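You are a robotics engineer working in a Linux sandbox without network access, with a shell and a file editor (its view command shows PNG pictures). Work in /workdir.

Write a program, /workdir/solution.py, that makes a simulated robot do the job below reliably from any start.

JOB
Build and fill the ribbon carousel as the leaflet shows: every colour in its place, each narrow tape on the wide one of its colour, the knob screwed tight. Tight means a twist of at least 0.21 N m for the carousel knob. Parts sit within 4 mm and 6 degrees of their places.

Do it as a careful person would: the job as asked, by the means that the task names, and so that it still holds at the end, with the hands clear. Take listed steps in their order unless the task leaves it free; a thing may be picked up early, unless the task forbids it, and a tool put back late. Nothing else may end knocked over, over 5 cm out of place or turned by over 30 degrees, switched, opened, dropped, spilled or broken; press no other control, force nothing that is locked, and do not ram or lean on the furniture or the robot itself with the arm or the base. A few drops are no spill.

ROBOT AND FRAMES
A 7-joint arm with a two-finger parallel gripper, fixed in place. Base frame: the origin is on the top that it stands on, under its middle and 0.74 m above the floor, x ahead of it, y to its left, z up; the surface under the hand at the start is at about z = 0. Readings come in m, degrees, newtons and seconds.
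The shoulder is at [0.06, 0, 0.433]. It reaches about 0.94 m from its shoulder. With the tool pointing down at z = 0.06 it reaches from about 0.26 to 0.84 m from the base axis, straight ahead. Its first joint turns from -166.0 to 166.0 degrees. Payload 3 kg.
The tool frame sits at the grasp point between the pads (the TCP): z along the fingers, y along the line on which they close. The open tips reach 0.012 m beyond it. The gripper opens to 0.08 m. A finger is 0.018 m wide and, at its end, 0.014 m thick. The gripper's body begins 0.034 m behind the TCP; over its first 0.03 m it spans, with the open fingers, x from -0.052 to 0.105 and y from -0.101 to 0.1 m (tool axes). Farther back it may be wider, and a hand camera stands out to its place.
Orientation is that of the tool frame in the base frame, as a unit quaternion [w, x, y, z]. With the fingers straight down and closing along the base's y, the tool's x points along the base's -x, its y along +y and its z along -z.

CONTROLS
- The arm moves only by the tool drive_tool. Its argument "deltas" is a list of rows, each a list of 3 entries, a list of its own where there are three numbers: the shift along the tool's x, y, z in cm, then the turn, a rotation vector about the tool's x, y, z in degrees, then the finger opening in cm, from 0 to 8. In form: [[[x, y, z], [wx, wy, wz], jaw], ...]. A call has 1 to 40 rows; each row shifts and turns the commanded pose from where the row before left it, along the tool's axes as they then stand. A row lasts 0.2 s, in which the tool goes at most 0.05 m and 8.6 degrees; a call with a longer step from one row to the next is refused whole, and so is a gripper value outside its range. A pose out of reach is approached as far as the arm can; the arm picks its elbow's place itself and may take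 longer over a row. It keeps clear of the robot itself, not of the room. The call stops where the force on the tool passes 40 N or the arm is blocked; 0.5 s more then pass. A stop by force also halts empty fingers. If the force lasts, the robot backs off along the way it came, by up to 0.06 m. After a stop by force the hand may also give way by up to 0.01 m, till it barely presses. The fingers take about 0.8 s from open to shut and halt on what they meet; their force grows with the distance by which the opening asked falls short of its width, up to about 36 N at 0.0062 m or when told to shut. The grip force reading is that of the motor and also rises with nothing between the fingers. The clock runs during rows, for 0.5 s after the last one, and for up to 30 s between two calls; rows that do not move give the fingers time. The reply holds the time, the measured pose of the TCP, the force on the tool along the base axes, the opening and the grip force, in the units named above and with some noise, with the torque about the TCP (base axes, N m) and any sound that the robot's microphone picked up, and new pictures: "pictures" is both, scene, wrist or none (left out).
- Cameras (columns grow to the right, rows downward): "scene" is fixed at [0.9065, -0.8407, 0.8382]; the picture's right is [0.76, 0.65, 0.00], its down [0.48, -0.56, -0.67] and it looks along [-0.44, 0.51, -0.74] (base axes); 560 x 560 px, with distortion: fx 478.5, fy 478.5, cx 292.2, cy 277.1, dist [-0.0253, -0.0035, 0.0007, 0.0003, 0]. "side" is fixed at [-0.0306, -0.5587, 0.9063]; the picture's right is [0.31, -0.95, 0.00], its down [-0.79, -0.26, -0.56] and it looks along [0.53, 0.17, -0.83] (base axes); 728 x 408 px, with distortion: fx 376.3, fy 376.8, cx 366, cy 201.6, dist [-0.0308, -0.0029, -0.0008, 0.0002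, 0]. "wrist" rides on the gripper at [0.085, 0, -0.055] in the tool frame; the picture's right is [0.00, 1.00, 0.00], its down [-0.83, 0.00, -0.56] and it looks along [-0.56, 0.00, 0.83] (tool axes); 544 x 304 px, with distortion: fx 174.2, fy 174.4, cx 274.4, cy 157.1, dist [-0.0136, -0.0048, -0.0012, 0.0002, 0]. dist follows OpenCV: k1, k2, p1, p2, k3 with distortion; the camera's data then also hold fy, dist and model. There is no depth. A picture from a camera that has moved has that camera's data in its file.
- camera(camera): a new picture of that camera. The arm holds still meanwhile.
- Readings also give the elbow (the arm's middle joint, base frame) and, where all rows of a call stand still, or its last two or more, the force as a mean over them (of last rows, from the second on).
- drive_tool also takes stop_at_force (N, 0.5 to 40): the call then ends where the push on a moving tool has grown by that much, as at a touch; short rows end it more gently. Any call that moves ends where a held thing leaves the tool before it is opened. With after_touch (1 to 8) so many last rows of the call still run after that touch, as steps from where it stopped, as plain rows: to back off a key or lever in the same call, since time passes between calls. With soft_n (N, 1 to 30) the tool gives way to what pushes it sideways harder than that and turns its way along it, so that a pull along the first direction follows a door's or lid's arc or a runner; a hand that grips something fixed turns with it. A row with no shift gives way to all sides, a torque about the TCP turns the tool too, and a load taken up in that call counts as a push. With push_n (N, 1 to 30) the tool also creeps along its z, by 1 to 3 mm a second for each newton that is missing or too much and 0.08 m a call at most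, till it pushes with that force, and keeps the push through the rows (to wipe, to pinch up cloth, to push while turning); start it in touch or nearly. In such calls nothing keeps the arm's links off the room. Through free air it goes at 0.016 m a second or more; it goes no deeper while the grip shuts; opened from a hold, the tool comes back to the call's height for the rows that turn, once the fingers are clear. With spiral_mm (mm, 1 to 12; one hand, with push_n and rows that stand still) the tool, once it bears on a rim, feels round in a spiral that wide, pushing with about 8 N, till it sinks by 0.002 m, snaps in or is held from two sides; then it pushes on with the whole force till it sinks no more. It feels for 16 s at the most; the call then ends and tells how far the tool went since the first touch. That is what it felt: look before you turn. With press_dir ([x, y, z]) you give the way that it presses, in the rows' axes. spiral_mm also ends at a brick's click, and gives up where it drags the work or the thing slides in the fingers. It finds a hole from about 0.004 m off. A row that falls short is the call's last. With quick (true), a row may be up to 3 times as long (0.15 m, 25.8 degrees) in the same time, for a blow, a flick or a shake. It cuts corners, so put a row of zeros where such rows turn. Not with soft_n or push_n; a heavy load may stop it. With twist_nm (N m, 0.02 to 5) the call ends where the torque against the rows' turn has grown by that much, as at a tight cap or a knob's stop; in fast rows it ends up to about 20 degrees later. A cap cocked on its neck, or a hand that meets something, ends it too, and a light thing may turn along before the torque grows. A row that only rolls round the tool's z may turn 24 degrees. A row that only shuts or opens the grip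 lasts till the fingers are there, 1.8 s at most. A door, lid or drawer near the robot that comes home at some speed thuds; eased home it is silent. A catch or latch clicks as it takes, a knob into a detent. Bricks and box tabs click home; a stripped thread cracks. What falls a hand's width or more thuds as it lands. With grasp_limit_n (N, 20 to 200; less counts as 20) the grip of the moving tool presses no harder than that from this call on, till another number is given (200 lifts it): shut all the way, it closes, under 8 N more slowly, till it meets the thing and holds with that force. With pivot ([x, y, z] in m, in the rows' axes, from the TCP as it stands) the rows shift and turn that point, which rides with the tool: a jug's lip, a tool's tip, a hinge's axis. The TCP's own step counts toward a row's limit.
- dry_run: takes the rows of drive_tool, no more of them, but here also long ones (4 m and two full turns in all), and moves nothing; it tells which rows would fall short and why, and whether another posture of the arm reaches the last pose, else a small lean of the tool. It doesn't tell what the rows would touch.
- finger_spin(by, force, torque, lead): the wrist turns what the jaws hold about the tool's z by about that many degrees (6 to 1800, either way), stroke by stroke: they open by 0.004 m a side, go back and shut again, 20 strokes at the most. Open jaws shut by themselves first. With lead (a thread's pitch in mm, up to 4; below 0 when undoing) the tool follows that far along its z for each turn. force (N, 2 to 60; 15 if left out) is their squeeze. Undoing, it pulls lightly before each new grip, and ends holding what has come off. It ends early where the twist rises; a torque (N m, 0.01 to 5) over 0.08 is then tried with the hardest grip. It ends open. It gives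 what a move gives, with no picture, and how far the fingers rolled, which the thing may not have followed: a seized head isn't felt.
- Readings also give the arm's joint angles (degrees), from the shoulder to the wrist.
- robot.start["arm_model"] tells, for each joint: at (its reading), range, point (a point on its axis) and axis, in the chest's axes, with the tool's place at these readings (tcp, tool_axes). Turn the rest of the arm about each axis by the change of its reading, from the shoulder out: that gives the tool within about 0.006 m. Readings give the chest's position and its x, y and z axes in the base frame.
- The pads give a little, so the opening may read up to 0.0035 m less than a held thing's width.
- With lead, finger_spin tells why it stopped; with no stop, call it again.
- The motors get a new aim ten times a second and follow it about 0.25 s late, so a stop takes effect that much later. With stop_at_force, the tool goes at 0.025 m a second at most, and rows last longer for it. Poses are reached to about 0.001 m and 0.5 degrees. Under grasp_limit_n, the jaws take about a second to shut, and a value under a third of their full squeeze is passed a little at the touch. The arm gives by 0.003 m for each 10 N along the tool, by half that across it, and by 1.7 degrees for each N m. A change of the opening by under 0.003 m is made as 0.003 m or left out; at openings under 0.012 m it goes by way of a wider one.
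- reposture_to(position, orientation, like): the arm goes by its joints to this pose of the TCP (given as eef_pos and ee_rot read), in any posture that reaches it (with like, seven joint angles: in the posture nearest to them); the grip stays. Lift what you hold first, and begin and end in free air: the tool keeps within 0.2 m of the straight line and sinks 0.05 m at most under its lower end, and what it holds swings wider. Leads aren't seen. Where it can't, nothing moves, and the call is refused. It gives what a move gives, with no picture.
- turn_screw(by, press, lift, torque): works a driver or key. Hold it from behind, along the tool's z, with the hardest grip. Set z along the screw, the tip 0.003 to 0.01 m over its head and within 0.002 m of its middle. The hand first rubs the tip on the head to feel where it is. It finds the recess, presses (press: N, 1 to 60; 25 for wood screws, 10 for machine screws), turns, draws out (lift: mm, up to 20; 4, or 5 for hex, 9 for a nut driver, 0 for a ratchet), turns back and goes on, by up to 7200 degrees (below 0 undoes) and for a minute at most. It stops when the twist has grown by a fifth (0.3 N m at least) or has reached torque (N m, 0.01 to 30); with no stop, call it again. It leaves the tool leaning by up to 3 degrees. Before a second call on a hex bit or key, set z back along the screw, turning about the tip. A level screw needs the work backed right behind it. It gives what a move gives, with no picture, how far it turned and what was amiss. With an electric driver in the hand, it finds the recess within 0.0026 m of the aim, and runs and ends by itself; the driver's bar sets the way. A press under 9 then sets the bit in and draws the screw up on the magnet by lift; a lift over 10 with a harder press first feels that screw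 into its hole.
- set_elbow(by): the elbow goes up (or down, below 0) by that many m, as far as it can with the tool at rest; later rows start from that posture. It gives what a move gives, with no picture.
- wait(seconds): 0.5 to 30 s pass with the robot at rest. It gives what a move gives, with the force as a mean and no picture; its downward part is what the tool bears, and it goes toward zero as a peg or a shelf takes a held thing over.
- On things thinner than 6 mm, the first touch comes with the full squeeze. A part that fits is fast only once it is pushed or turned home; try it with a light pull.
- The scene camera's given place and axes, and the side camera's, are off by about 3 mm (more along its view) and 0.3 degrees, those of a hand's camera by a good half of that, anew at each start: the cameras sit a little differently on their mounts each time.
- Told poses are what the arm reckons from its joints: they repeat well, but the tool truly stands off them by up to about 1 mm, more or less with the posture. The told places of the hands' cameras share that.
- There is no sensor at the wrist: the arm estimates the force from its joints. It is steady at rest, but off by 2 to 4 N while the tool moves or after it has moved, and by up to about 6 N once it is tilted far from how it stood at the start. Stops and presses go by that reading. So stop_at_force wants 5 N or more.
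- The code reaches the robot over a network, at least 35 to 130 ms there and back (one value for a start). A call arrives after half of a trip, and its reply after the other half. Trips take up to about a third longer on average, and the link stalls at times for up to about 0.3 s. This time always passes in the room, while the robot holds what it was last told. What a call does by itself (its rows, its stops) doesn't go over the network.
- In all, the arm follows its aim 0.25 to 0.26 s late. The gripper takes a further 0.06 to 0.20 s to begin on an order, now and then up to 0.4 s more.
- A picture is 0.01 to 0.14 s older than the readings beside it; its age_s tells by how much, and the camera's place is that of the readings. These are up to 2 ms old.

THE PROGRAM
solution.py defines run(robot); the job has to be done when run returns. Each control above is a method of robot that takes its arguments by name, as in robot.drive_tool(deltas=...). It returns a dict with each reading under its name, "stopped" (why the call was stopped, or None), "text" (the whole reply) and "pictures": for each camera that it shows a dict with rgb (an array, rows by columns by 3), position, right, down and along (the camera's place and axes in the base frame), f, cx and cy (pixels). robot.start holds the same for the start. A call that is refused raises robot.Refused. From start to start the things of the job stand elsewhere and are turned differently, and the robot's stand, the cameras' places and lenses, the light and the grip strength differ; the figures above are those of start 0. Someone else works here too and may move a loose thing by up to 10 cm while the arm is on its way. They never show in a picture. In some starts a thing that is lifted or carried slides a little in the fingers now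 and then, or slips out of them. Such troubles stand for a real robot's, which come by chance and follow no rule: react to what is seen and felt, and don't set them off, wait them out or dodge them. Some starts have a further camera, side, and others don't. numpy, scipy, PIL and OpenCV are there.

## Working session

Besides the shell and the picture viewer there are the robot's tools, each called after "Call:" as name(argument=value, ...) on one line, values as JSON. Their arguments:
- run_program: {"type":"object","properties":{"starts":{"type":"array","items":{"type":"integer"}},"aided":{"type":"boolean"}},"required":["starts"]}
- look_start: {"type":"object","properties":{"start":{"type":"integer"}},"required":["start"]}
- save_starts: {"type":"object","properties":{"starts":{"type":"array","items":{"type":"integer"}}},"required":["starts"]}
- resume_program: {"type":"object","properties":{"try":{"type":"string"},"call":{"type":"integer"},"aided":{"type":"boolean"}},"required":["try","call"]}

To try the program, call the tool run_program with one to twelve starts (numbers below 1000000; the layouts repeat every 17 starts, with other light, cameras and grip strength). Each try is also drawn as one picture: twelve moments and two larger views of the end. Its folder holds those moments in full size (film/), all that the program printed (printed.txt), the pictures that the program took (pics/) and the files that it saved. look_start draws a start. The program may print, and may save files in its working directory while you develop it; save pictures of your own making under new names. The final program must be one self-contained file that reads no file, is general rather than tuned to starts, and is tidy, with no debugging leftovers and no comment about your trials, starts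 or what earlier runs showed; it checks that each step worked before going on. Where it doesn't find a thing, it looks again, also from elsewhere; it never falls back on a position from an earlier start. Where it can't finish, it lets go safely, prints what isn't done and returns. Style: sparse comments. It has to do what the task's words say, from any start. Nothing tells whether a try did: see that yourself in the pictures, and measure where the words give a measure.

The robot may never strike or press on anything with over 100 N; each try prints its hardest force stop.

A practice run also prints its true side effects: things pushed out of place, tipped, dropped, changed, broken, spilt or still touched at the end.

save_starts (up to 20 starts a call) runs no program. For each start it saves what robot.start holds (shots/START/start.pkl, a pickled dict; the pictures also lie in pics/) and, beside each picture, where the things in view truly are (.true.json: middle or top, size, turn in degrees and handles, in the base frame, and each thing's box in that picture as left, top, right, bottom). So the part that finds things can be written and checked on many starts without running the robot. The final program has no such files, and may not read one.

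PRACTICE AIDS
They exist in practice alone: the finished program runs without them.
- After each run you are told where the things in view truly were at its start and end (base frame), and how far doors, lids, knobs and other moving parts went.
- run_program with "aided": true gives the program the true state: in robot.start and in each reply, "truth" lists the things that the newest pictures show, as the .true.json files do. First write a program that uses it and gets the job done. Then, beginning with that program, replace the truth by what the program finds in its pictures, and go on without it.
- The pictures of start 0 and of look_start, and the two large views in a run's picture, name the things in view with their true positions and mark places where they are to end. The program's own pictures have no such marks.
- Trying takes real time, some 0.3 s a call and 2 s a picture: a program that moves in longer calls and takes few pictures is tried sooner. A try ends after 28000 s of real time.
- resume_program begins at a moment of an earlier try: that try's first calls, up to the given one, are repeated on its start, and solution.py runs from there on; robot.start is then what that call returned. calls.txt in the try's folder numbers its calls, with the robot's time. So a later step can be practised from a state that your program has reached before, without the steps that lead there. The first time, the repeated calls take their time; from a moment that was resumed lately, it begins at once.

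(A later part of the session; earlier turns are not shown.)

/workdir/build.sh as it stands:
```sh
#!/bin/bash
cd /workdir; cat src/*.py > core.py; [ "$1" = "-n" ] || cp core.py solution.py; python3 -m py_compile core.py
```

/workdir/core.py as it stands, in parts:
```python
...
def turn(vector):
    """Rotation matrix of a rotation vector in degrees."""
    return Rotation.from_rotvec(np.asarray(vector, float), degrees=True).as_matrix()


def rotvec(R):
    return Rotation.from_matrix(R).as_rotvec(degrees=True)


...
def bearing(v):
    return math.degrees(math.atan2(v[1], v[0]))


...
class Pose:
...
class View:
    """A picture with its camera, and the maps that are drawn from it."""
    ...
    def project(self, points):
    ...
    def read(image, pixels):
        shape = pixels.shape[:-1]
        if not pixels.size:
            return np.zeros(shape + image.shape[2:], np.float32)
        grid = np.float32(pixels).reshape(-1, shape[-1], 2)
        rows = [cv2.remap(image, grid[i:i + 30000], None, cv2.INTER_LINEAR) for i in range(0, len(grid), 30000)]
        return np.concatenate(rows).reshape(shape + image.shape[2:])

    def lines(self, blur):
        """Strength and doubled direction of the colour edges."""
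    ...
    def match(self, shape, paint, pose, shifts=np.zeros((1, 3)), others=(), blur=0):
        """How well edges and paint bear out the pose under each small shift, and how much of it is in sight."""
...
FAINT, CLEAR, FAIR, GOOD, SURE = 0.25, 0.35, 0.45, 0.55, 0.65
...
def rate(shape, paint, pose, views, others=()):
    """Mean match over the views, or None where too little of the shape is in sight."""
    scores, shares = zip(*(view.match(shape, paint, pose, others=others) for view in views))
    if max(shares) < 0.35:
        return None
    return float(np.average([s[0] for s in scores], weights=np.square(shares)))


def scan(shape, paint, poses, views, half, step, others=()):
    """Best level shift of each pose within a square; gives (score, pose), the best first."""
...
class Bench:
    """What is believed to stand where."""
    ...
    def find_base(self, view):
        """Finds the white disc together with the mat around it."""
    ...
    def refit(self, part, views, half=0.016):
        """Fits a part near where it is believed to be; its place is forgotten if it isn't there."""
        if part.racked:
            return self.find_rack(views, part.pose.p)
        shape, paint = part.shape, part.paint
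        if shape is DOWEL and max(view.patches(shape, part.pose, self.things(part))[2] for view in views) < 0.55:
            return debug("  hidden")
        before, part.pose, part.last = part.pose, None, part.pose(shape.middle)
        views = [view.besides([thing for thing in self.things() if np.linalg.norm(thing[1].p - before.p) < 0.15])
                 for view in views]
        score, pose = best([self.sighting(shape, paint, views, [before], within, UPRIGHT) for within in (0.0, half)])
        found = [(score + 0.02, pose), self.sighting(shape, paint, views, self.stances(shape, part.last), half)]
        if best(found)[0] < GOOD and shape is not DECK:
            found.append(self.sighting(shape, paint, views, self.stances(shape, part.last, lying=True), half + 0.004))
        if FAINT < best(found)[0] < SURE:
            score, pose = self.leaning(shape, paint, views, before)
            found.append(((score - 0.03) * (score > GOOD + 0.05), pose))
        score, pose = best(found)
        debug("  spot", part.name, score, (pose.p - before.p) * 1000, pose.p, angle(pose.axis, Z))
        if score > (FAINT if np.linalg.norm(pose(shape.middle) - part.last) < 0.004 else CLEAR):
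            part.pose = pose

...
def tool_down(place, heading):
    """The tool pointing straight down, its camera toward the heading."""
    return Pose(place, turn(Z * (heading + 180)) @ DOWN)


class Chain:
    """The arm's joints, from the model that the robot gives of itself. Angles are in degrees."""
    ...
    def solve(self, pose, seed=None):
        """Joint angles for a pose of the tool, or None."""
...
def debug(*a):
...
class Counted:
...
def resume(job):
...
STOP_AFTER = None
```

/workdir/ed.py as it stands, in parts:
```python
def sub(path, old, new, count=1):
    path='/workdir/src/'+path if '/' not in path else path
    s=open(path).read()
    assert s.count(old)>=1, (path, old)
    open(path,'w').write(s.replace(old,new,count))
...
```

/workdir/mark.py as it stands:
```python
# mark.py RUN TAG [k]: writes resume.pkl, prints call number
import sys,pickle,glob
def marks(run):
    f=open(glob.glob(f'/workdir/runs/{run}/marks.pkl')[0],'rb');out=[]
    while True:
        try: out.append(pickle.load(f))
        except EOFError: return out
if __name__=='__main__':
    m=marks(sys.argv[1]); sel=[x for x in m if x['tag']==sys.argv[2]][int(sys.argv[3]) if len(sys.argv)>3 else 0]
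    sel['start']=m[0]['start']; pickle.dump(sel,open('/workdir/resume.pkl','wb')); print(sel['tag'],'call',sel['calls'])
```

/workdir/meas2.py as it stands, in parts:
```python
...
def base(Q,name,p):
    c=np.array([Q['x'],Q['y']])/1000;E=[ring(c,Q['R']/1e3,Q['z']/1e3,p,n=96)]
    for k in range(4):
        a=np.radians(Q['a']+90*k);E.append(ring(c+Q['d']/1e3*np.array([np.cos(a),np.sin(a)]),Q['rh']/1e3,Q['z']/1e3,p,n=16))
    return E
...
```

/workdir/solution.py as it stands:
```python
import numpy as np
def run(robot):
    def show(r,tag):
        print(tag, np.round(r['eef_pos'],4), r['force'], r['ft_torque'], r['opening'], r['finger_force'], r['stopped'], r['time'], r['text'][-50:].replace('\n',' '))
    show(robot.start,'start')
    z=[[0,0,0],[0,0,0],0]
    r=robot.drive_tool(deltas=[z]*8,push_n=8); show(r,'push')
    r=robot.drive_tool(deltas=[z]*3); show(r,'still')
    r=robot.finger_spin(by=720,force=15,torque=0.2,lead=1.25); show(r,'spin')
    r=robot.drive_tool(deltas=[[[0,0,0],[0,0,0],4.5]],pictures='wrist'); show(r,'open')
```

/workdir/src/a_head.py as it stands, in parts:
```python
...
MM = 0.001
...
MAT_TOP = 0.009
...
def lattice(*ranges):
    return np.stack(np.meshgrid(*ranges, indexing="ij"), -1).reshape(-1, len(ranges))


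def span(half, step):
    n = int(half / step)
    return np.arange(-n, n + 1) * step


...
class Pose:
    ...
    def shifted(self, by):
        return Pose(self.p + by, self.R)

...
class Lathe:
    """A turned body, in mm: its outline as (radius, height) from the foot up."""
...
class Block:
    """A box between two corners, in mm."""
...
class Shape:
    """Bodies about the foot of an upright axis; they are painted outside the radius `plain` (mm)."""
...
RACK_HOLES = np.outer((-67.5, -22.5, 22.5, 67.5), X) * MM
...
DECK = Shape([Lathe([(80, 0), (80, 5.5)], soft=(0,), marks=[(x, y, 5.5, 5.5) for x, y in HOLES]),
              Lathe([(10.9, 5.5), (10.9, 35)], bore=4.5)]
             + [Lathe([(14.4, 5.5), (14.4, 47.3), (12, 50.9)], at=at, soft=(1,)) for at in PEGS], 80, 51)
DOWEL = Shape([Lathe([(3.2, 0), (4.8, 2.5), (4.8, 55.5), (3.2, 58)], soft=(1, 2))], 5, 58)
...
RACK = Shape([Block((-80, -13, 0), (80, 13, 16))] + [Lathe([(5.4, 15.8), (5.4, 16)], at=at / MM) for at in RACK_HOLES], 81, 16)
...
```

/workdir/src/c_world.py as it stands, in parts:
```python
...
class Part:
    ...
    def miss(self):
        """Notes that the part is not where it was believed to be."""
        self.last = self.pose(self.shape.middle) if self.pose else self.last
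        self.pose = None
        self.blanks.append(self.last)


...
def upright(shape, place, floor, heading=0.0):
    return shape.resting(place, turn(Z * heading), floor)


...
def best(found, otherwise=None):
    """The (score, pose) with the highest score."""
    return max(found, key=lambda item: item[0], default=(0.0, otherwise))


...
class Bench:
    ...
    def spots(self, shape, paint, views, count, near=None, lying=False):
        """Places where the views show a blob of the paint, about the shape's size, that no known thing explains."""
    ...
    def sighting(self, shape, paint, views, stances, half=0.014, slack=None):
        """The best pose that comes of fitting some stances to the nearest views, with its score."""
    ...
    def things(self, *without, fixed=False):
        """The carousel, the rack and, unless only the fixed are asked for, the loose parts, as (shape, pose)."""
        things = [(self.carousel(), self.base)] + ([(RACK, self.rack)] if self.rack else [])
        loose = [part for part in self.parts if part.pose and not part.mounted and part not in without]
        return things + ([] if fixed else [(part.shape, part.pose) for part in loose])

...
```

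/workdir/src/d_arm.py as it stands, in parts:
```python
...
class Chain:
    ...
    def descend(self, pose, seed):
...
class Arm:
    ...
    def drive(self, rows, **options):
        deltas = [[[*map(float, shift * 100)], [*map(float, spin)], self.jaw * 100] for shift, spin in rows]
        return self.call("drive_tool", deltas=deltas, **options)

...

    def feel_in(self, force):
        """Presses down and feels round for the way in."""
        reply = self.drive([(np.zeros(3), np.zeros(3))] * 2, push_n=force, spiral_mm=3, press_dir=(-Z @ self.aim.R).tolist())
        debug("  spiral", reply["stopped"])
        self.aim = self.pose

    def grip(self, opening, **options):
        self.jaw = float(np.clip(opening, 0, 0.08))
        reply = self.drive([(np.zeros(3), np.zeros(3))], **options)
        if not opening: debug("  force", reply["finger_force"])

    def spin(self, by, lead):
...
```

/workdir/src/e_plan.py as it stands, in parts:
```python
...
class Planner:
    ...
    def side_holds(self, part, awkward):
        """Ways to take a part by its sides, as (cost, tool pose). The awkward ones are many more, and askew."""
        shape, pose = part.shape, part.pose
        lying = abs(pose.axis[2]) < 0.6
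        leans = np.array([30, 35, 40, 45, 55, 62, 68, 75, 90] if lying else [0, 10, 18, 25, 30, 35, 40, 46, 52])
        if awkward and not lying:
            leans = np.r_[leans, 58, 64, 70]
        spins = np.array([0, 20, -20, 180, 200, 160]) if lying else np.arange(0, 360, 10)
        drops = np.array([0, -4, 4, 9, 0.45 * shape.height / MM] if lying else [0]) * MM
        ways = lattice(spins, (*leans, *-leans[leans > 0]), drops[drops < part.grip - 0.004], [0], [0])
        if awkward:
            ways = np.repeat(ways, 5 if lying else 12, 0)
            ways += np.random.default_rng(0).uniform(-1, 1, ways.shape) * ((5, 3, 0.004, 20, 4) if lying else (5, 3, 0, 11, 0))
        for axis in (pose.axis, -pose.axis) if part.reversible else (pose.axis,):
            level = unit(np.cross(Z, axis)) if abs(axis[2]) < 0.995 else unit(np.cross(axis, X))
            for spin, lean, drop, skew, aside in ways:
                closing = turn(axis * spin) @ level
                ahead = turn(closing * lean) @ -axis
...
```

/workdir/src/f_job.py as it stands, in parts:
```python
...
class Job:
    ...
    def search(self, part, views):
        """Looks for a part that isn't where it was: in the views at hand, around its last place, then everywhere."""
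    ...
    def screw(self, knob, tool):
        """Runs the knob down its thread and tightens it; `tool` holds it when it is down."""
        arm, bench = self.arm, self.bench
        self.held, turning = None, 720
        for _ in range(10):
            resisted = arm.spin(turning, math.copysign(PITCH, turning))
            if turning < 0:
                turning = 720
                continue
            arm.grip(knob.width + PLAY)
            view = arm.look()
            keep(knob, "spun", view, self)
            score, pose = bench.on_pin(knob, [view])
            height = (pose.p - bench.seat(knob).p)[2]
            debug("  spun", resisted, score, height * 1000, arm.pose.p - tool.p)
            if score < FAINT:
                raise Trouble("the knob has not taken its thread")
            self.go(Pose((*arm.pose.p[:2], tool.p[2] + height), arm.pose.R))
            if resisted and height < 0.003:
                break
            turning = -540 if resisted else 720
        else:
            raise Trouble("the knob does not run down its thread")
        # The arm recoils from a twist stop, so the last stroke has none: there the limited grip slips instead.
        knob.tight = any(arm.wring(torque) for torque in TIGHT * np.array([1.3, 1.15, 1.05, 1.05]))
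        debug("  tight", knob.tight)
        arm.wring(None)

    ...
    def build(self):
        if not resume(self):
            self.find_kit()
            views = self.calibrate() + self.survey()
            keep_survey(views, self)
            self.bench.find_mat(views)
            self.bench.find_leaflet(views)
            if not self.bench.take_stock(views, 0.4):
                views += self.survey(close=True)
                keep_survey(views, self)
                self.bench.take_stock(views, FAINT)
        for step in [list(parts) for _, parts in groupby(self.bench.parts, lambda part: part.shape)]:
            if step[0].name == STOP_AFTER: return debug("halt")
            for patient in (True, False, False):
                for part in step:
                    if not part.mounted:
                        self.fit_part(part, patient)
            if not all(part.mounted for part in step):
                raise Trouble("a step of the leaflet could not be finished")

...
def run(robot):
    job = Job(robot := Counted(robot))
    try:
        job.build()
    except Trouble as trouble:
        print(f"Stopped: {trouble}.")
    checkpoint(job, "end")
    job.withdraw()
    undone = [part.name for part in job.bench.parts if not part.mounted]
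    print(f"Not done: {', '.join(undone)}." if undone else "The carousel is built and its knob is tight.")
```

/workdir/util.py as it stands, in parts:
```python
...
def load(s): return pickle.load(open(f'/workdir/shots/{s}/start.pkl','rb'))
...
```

Call:
resume_program(try="037_start70", call=345)

```text
start 70: the program ran to its end; ended at 632 s after 4 calls; force stops 0; side effects: none; picture: runs/039_start70/film.png
truly, at the start (base frame, m): spool dowel middle [0.616, 0.01, 0.038], turned 45.0 degrees; ribbon spool middle [0.409, 0.1, 0.022], turned 45.0 degrees; spool dowel middle [0.647, 0.042, 0.038], turned 45.0 degrees; ribbon spool middle [0.81, 0.369, 0.022], turned -119.0 degrees; spool dowel middle [0.679, 0.074, 0.038], turned 45.0 degrees; ribbon spool middle [0.716, 0.207, 0.022], turned 136.0 degrees; spool dowel middle [0.711, 0.106, 0.038], turned 45.0 degrees; ribbon spool middle [0.472, 0.037, 0.022], turned 45.0 degrees; carousel deck middle [0.37, -0.056, 0.035], turned -41.0 degrees; wide washi tape roll middle [0.734, 0.313, 0.022], turned 45.0 degrees; narrow washi tape roll middle [0.576, -0.091, 0.017], turned 96.0 degrees; wide washi tape roll middle [0.503, -0.122, 0.022], turned -94.0 degrees; narrow washi tape roll middle [0.678, 0.468, 0.013], turned 51.0 degrees; wide washi tape roll middle [0.695, 0.377, 0.022], turned -10.0 degrees; narrow washi tape roll middle [0.799, 0.275, 0.017], turned 0.0 degrees; wide washi tape roll middle [0.782, 0.103, 0.022], turned 0.0 degrees
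truly, at the end (base frame, m): spool dowel middle [0.597, 0.212, 0.044], turned 132.0 degrees; ribbon spool middle [0.597, 0.212, 0.044], turned 50.0 degrees; spool dowel middle [0.51, 0.212, 0.044], turned -129.0 degrees; ribbon spool middle [0.509, 0.211, 0.044], turned 22.0 degrees; spool dowel middle [0.51, 0.124, 0.044], turned 62.0 degrees; ribbon spool middle [0.51, 0.123, 0.044], turned 71.0 degrees; spool dowel middle [0.597, 0.124, 0.044], turned 180.0 degrees; ribbon spool middle [0.598, 0.123, 0.044], turned 70.0 degrees; carousel deck middle [0.554, 0.168, 0.089], turned -44.0 degrees; wide washi tape roll middle [0.553, 0.222, 0.082], turned 21.0 degrees; narrow washi tape roll middle [0.553, 0.222, 0.102], turned -38.0 degrees; wide washi tape roll middle [0.501, 0.166, 0.082], turned -148.0 degrees; narrow washi tape roll middle [0.501, 0.166, 0.102], turned -136.0 degrees; wide washi tape roll middle [0.556, 0.113, 0.082], turned -55.0 degrees; narrow washi tape roll middle [0.555, 0.113, 0.102], turned -114.0 degrees; wide washi tape roll middle [0.609, 0.168, 0.082], turned -153.0 degrees
start [0.5542 0.1664 0.1662] [-1.7, 1.0, -0.2] [0.05, 0.32, -0.03] 0.0304 42.7 stopped in row 4: the force on the tool changed by as much as was asked; the commanded pose now lies on the row's line, as far along as the tool got 584.8 es on the row's line, as far along as the tool got
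push [0.5544 0.1666 0.1652] [-3.6, 0.4, 7.4] [0.0, 0.45, -0.06] 0.0304 42.8 None 587.0 .0, 0.0001], [0.0, 1.0, 0.0], [-0.0001, 0.0, 1.0]]
still [0.5544 0.1666 0.1652] [-3.5, 0.5, 7.4] [-0.01, 0.44, -0.06] 0.0304 43.1 None 588.2 .0, 0.0001], [0.0, 1.0, 0.0], [-0.0001, 0.0, 1.0]]
spin [0.5541 0.1679 0.1635] [1.4, -0.8, -0.4] [0.11, 0.19, -0.07] 0.0475 0.1 None 631.0  [0.0, 0.0, 1.0]] fingers rolled: 720.0 strokes: 5
open [0.5541 0.1679 0.1634] [1.4, -0.7, -0.4] [0.1, 0.18, -0.07] 0.0446 0.3 None 632.3 [1.0, 0.0, 0.0], [0.0, 1.0, 0.0], [0.0, 0.0, 1.0]]
```

```bash
cd /workdir; cat ed.py; python3 - <<'E'
from ed import sub
sub('d_arm.py','''    def feel_in(self, force):
        """Presses down and feels round for the way in."""
        reply = self.drive([(np.zeros(3), np.zeros(3))] * 2, push_n=force, spiral_mm=3, press_dir=(-Z @ self.aim.R).tolist())
        debug("  spiral", reply["stopped"])
        self.aim = self.pose
''','''    def press(self, force, rows=8, **options):
        self.drive([STILL] * rows, push_n=force, press_dir=(-Z @ self.aim.R).tolist(), **options)
        debug("  pressed", options, (self.pose.p - self.aim.p) * 1000)
        self.aim = self.pose

    def feel_in(self, force):
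        """Presses down and feels round for the way in."""
        self.press(force, rows=2, spiral_mm=3)
''')
sub('d_arm.py','''        reply = self.drive([(np.zeros(3), np.zeros(3))], **options)
        if not opening: debug("  force", reply["finger_force"])
''','''        self.drive([STILL], **options)
''')
sub('d_arm.py','''SKEW = ''','''STILL = (np.zeros(3), np.zeros(3))
SKEW = ''')
sub('f_job.py','''        self.held, turning = None, 720
        for _ in range(10):
''','''        self.held, turning = None, 720
        # The thread only catches while the knob bears on it.
        arm.press(8)
        for _ in range(10):
''')
E
cat > final.py <<'E'
# writes final/solution.py: src without the practice hooks
import glob,re,os
s=''.join(open(f).read() for f in sorted(glob.glob('/workdir/src/[a-f]_*.py')))
s=s.replace('return debug("  hidden")','return').replace('Job(robot := Counted(robot))','Job(robot)')
out=[];lines=s.split('\n');i=0;dedent=None
while i<len(lines):
    l=lines[i];t=l.strip();ind=len(l)-len(l.lstrip())
    if re.match(r'(debug|keep|keep_survey|checkpoint|mishap)\(',t) or re.match(r'if .*: (return )?debug\(',t):
        depth=l.count('(')-l.count(')')
        while depth>0:
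            i+=1;depth+=lines[i].count('(')-lines[i].count(')')
        i+=1;continue
    if t=='if not resume(self):':
        dedent=ind;i+=1;continue
    if dedent is not None:
        if t and ind>dedent: l=l[4:]
        else: dedent=None
    out.append(l);i+=1
s='\n'.join(out).rstrip()+'\n'
assert not re.search(r'debug|checkpoint|mishap|resume|Counted|STOP_AFTER|keep_survey',s)
os.makedirs('/workdir/final',exist_ok=True)
open('/workdir/final/solution.py','w').write(s)
compile(s,'s','exec');print(len(s.split('\n')),'lines')
E
./build.sh; python3 final.py; python3 -m pyflakes final/solution.py; python3 -m pylint --version; awk 'length>125{print FILENAME": "FNR": "length}' final/solution.py
```

```text
def sub(path, old, new, count=1):
    path='/workdir/src/'+path if '/' not in path else path
    s=open(path).read()
    assert s.count(old)>=1, (path, old)
    open(path,'w').write(s.replace(old,new,count))
def between(path, start, end, new):
    path='/workdir/src/'+path if '/' not in path else path
    s=open(path).read(); i=s.index(start); j=s.index(end,i) if end else len(s)
    open(path,'w').write(s[:i]+new+s[j:])Traceback (most recent call last):
  File "/workdir/final.py", line 20, in <module>
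    assert not re.search(r'debug|checkpoint|mishap|resume|Counted|STOP_AFTER|keep_survey',s)
           ^^^^^^^^^^^^^^^^^^^^^^^^^^^^^^^^^^^^^^^^^^^^^^^^^^^^^^^^^^^^^^^^^^^^^^^^^^^^^^^^^
AssertionError
python3.13: No module named pyflakes
python3.13: No module named pylint
awk: fatal: cannot open file `final/solution.py' for reading: No such file or directory
```

```bash
cd /workdir; python3 colours.py 037; python3 -c "
from PIL import Image
print(Image.open('view/b.png').size)"; cat colours.py
```

```text
(1360, 340)
# leaflet's top view and the built carousel, both as the reader sees them
from vis import *
import glob,sys
top=[];bot=[]
for d in sorted(glob.glob(f'runs/{sys.argv[1]}*')):
    r=shots(d[5:]); vs,_,_,_=shot(r[0]); b=shot(r[1])[1]
    def ortho(v,pts): return np.uint8(np.clip(v.read(v.rgb*v.gain*1.25,v.project(pts)),0,255))
    g=lattice(np.linspace(-.19,-.295,150),np.linspace(.045,.16,150),[0.]).reshape(150,150,3)[...,[1,0,2]]
    P=b.leaflet(g); allv=[shot(x)[0][0] for x in r[1:40:2]]+vs
    v=min([v for v in allv if v.frames(v.project(P)).all() and not v.hidden(P[::15,::15].reshape(-1,3),b.things(fixed=True)).any()] or vs,key=lambda v:v.pixel_size(P[75,75])/abs(unit(v.camera.p-P[75,75])@b.leaflet.axis))
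    top.append(ortho(v,P))
    ims=[]
    for nm,z in (('red spool',.047),('sleeve',.1)):
        rec=[x for x in r if x[0]==nm and x[1]=='after'][-1]; (v,),bb,_,_=shot(rec)
        ims.append(ortho(v,bb.base(lattice(np.linspace(.1,-.1,150),np.linspace(-.1,.1,150),[z]).reshape(150,150,3)[...,[1,0,2]])))
    top[-1]=np.vstack([top[-1]]+ims); cv2.putText(top[-1],d[14:],(2,12),0,.45,(255,0,0),1)
sheet(top,len(top))Traceback (most recent call last):
  File "/workdir/colours.py", line 14, in <module>
    rec=[x for x in r if x[0]==nm and x[1]=='after'][-1]; (v,),bb,_,_=shot(rec)
        ~~~~~~~~~~~~~~~~~~~~~~~~~~~~~~~~~~~~~~~~~~~~^^^^
IndexError: list index out of range
```

```bash
cd /workdir; sed -i 's/|mishap|/|mishap\\(|/' final.py; python3 final.py; awk 'length>125{print FILENAME": "FNR": "length}' final/solution.py
cat > lint.py <<'E'
import ast,re,collections
s=open('/workdir/final/solution.py').read();t=ast.parse(s)
for f in ast.walk(t):
    if isinstance(f,ast.FunctionDef):
        st={n.id for n in ast.walk(f) if isinstance(n,ast.Name) and isinstance(n.ctx,ast.Store)}|{a.arg for a in f.args.args}
        ld={n.id for n in ast.walk(f) if isinstance(n,ast.Name) and isinstance(n.ctx,ast.Load)}
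        u=st-ld-{'_','self'}
        if u: print('unused local',f.name,u)
names=[n.name for n in ast.walk(t) if isinstance(n,(ast.FunctionDef,ast.ClassDef))]+[x.id for n in t.body if isinstance(n,ast.Assign) for x in ast.walk(n.targets[0]) if isinstance(x,ast.Name)]
names+=[a.asname or a.name for n in t.body if isinstance(n,(ast.Import,ast.ImportFrom)) for a in n.names]
for n in set(names):
    if len(re.findall(r'\b'+n+r'\b',s))<2 and not n.startswith('__'): print('unused',n)
stored={n.attr for n in ast.walk(t) if isinstance(n,ast.Attribute) and isinstance(n.ctx,ast.Store)}
loaded={n.attr for n in ast.walk(t) if isinstance(n,ast.Attribute) and isinstance(n.ctx,ast.Load)}
print('attrs never read',stored-loaded)
E
python3 lint.py
sed -i "s/^for d in sorted(glob.glob(f'runs\/{sys.argv\[1\]}\*')):/for d in [d for d in sorted(glob.glob(f'runs\/{sys.argv[1]}*')) if '== knob' in open(d+'\/log.txt').read()]:/" colours.py; python3 colours.py 037
```

```text
1861 lines
final/solution.py: 240: 127
final/solution.py: 670: 131
final/solution.py: 748: 129
final/solution.py: 815: 126
final/solution.py: 978: 131
final/solution.py: 1208: 127
final/solution.py: 1222: 137
final/solution.py: 1506: 126
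final/solution.py: 1800: 126
unused local edges {'eye'}
attrs never read set()
```

View /workdir/view/b.png

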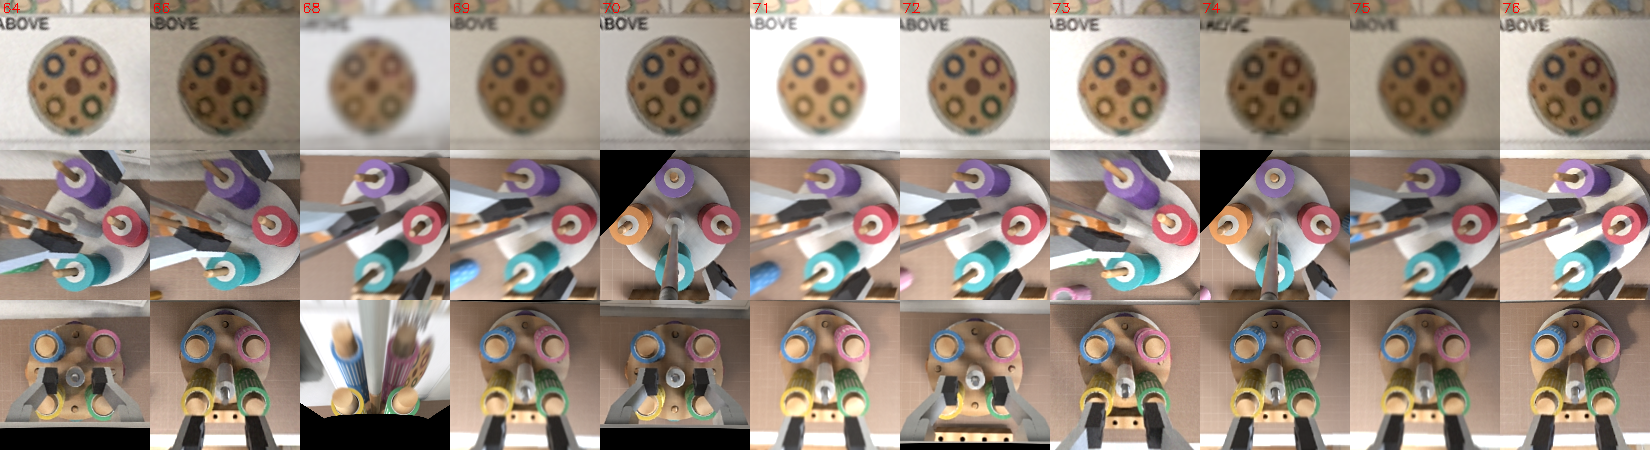

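```bash
cd /workdir; grep -h "TROUBLE" runs/0{21,24,25,26,27,31,35,37}_*/log.txt | sed 's/\[.*//' | sort | uniq -c | sort -rn | head -40; for n in 240 670 748 815 978 1208 1222 1506 1800; do sed -n ${n}p final/solution.py; done; python3 - <<'E'
import pickle,glob
from core import *
for f in sorted(glob.glob('shots/*/start.pkl'))[:20]:
    s=pickle.load(open(f,'rb')); c=Chain(s)
    az=bearing(np.array(s['eef_pos'])-c.shoulder)
    print(f,round(az),list(s['pictures']),[ (lambda j: None if j is None else int(j[6]))(c.solve(tool_down(turn(Z*h)@(0.45,0,0.45),h+180))) for h in (az,0,-55,55)])
E
```

```text
     22 TROUBLE the knob is not to be seen 
     12 TROUBLE the narrow green tape is not to be seen 
      7 TROUBLE the wide green tape left the fingers 
      6 TROUBLE the wide blue tape left the fingers 
      6 TROUBLE the orange spool left the fingers 
      4 TROUBLE the wide pink tape left the fingers 
      4 TROUBLE the wide blue tape does not keep still 
      4 TROUBLE the sleeve is not to be seen 
      4 TROUBLE the deck left the fingers 
      3 TROUBLE the sleeve left the fingers 
      3 TROUBLE the hand was held up 
      2 TROUBLE the wide yellow tape left the fingers 
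      2 TROUBLE the purple spool left the fingers 
      2 TROUBLE the narrow yellow tape left the fingers 
      2 TROUBLE the narrow green tape left the fingers 
      2 TROUBLE the narrow blue tape left the fingers 
      2 TROUBLE the knob has not taken its thread 
      1 TROUBLE the teal spool left the fingers 
      1 TROUBLE the sleeve does not keep still 
      1 TROUBLE the red spool left the fingers 
      1 TROUBLE the knob left the fingers 
      1 TROUBLE the dowel 3 left the fingers 
RACK = Shape([Block((-80, -13, 0), (80, 13, 16))] + [Lathe([(5.4, 15.8), (5.4, 16)], at=at / MM) for at in RACK_HOLES], 81, 16)
            on, off = (sum(view.read(dark, view.project(tops[:, None] + points @ R.T)).mean(1) for view, dark in zip(views, darks))
        tiles = [upright(plate, place, MAT_TOP) for place in self.mat(lattice(span(0.41, 0.08), span(0.17, 0.08) - 0.04, [0.0]))]
            score, pose = best([self.sighting(shape, None, views, [upright(shape, place, MAT_TOP, h) for h in headings], 0.04)
        found = [self.descend(pose, np.array([bearing(out), 10 + 55 * stretch, 0, 155 - 85 * stretch, 0, 15 + 30 * stretch, roll]))
            ways += np.random.default_rng(0).uniform(-1, 1, ways.shape) * ((5, 3, 0.004, 20, 4) if lying else (5, 3, 0, 11, 0))
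                for back in np.arange(least / MM, 13 if shape is DECK else most, 1.5 if lying and shape is DOWEL else 5 if lying else 3):
        bench.mat, bench.leaflet = (pose.shifted((bench.base.p - rough.p) * (1, 1, 0)) for pose in (bench.mat, bench.leaflet))
        if part.pose and not part.racked and (rate(part.shape, part.paint, part.pose, views, bench.things(part)) or 0) < GOOD:
shots/0/start.pkl -3 ['scene', 'wrist', 'side'] [0, 0, -6, 6]
shots/1/start.pkl -98 ['scene', 'wrist', 'side'] [-7, 0, -6, 6]
shots/10/start.pkl -15 ['scene', 'wrist', 'side'] [-2, 0, -6, 6]
shots/11/start.pkl 11 ['scene', 'wrist', 'side'] [1, 0, -6, 6]
shots/12/start.pkl 28 ['scene', 'wrist', 'side'] [4, 0, -6, 6]
shots/13/start.pkl -55 ['scene', 'wrist', 'side'] [-6, 0, -6, 6]
shots/14/start.pkl -38 ['scene', 'wrist', 'side'] [-5, 0, -6, 6]
shots/15/start.pkl 42 ['scene', 'wrist', 'side'] [5, 0, -6, 6]
shots/16/start.pkl 25 ['scene', 'wrist', 'side'] [3, 0, -6, 6]
shots/2/start.pkl -36 ['scene', 'wrist', 'side'] [-4, 0, -6, 6]
shots/3/start.pkl 20 ['scene', 'wrist', 'side'] [2, 0, -6, 6]
shots/4/start.pkl -68 ['scene', 'wrist', 'side'] [-7, 0, -6, 6]
shots/5/start.pkl -53 ['scene', 'wrist', 'side'] [-6, 0, -6, 6]
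shots/6/start.pkl -33 ['scene', 'wrist', 'side'] [-4, 0, -6, 6]
shots/7/start.pkl -7 ['scene', 'wrist', 'side'] [-1, 0, -6, 6]
shots/8/start.pkl 33 ['scene', 'wrist', 'side'] [4, 0, -6, 6]
shots/9/start.pkl -13 ['scene', 'wrist', 'side'] [-1, 0, -6, 6]
```

```bash
cd /workdir; python3 - <<'E'
import glob
from mark import marks
import collections
c=collections.Counter()
for d in sorted(glob.glob('runs/03[157]_*')):
    try: m=marks(d[5:])
    except Exception as e: print(d,e); continue
    s=m[0]['start']; c[tuple(s['pictures'])]+=1
print(c)
E
python3 - <<'E'
from ed import sub
sub('a_head.py','''RACK = Shape([Block((-80, -13, 0), (80, 13, 16))] + [Lathe([(5.4, 15.8), (5.4, 16)], at=at / MM) for at in RACK_HOLES], 81, 16)''',
'''RACK = Shape([Block((-80, -13, 0), (80, 13, 16))]
             + [Lathe([(5.4, 15.8), (5.4, 16)], at=at / MM) for at in RACK_HOLES], 81, 16)''')
sub('c_world.py','''            on, off = (sum(view.read(dark, view.project(tops[:, None] + points @ R.T)).mean(1) for view, dark in zip(views, darks))
                       for points in (blots, paper))''',
'''            on, off = (sum(view.read(dark, view.project(tops[:, None] + points @ R.T)).mean(1)
                           for view, dark in zip(views, darks)) for points in (blots, paper))''')
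sub('c_world.py','''        tiles = [upright(plate, place, MAT_TOP) for place in self.mat(lattice(span(0.41, 0.08), span(0.17, 0.08) - 0.04, [0.0]))]
        rims = scan(plate, None, tiles, views, 0.042, 0.003, self.things())''',
'''        places = self.mat(lattice(span(0.41, 0.08), span(0.17, 0.08) - 0.04, [0.0]))
        rims = scan(plate, None, [upright(plate, place, MAT_TOP) for place in places], views, 0.042, 0.003, self.things())''')
sub('c_world.py','''            score, pose = best([self.sighting(shape, None, views, [upright(shape, place, MAT_TOP, h) for h in headings], 0.04)
                                for place in self.spots(RACK, "wood", views, 6, near)])''',
'''            guesses = [[upright(shape, place, MAT_TOP, heading) for heading in headings]
                       for place in self.spots(RACK, "wood", views, 6, near)]
            score, pose = best([self.sighting(shape, None, views, stances, 0.04) for stances in guesses])''')
sub('d_arm.py','''        found = [self.descend(pose, np.array([bearing(out), 10 + 55 * stretch, 0, 155 - 85 * stretch, 0, 15 + 30 * stretch, roll]))
                 for roll in rolls if self.low[6] - slack < roll < self.high[6] + slack]''',
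'''        seed = [bearing(out), 10 + 55 * stretch, 0, 155 - 85 * stretch, 0, 15 + 30 * stretch]
        found = [self.descend(pose, np.r_[seed, roll]) for roll in rolls if self.low[6] - slack < roll < self.high[6] + slack]'''.replace('''        found = [self.descend(pose, np.r_[seed, roll]) for roll in rolls if self.low[6] - slack < roll < self.high[6] + slack]''','''        found = [self.descend(pose, np.r_[seed, roll])
                 for roll in rolls if self.low[6] - slack < roll < self.high[6] + slack]'''))
sub('e_plan.py','''            ways += np.random.default_rng(0).uniform(-1, 1, ways.shape) * ((5, 3, 0.004, 20, 4) if lying else (5, 3, 0, 11, 0))''',
'''            scatter = (5, 3, 0.004, 20, 4) if lying else (5, 3, 0, 11, 0)
            ways += np.random.default_rng(0).uniform(-1, 1, ways.shape) * scatter''')
sub('e_plan.py','''                for back in np.arange(least / MM, 13 if shape is DECK else most, 1.5 if lying and shape is DOWEL else 5 if lying else 3):''',
'''                for back in np.arange(least / MM, 13 if shape is DECK else most, step):''')
sub('e_plan.py','''        ways = lattice(spins,''','''        step = (1.5 if shape is DOWEL else 5) if lying else 3
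        ways = lattice(spins,''')
sub('f_job.py','''        bench.mat, bench.leaflet = (pose.shifted((bench.base.p - rough.p) * (1, 1, 0)) for pose in (bench.mat, bench.leaflet))''',
'''        error = (bench.base.p - rough.p) * (1, 1, 0)
        bench.mat, bench.leaflet = bench.mat.shifted(error), bench.leaflet.shifted(error)''')
sub('f_job.py','''        if part.pose and not part.racked and (rate(part.shape, part.paint, part.pose, views, bench.things(part)) or 0) < GOOD:
            part.miss()''',
'''        if part.pose and not part.racked:
            if (rate(part.shape, part.paint, part.pose, views, bench.things(part)) or 0) < GOOD:
                part.miss()''')
E
./build.sh; python3 final.py; python3 lint.py;  awk 'length>124{print FILENAME": "FNR": "length}' final/solution.py
```

```text
Counter({('scene', 'wrist', 'side'): 30})
1868 lines
unused local edges {'eye'}
attrs never read set()
final/solution.py: 1226: 125
```

```bash
cd /workdir; cat > t45.py <<'E'
import glob,sys
from mark import marks
from core import *
import core
core.debug=lambda *a:None
ds=sorted(glob.glob('runs/02[567]_*')+glob.glob('runs/03[157]_*'))[int(sys.argv[1])::2]
for d in ds:
    try: m=marks(d[5:])
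    except Exception as e: continue
    s=m[0]['start']; true=Pose(*m[0]['state']['base']); out=[]
    for cam in ('scene','wrist'):
        b=Bench(); ok=b.find_base(View(s['pictures'][cam]))
        out.append((cam,ok and (int(np.linalg.norm(b.base.p-true.p)*1000), round(rotvec(b.base.R@true.R.T)[2]))))
        if ok: break
    print(d[5:],out,flush=True)
E
(timeout 550 python3 t45.py 0 > /tmp/a0.txt & timeout 550 python3 t45.py 1 > /tmp/a1.txt; wait); cat /tmp/a0.txt /tmp/a1.txt | sort
```

```text
025_start21 [('scene', (4, -1))]
025_start22 [('scene', (10, 0))]
025_start24 [('scene', (13, -1))]
025_start26 [('scene', (6, 0))]
026_start34 [('scene', (3, 0))]
026_start35 [('scene', (5, 0))]
026_start36 [('scene', (20, 0))]
026_start37 [('scene', (11, 0))]
026_start38 [('scene', (20, 0))]
026_start39 [('scene', (19, -1))]
027_start40 [('scene', (10, 0))]
027_start41 [('scene', (8, 0))]
027_start42 [('scene', (12, 0))]
027_start43 [('scene', (13, 0))]
027_start51 [('scene', (8, 0))]
027_start55 [('scene', (5, 0))]
031_start44 [('scene', (14, 0))]
031_start45 [('scene', (11, 0))]
031_start46 [('scene', (11, 0))]
031_start47 [('scene', (10, 0))]
031_start48 [('scene', (5, 0))]
031_start49 [('scene', (6, 0))]
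031_start50 [('scene', (16, 0))]
035_start52 [('scene', (8, 0))]
035_start53 [('scene', (1, 0))]
035_start54 [('scene', (10, 1))]
035_start56 [('scene', (8, 0))]
035_start57 [('scene', (15, 0))]
035_start59 [('scene', (17, 0))]
035_start60 [('scene', (10, 0))]
035_start61 [('scene', (10, 0))]
035_start62 [('scene', (13, 0))]
035_start63 [('scene', (8, 0))]
035_start65 [('scene', (1, 0))]
037_start64 [('scene', (14, 0))]
037_start66 [('scene', (6, 0))]
037_start67 [('scene', (10, 0))]
037_start68 [('scene', (9, 0))]
037_start69 [('scene', (11, 0))]
037_start70 [('scene', (14, -1))]
037_start71 [('scene', (21, -1))]
037_start72 [('scene', (10, 0))]
037_start73 [('scene', (1, 0))]
037_start74 [('scene', (15, 0))]
037_start75 [('scene', (11, -1))]
037_start76 [('scene', (14, 0))]
```

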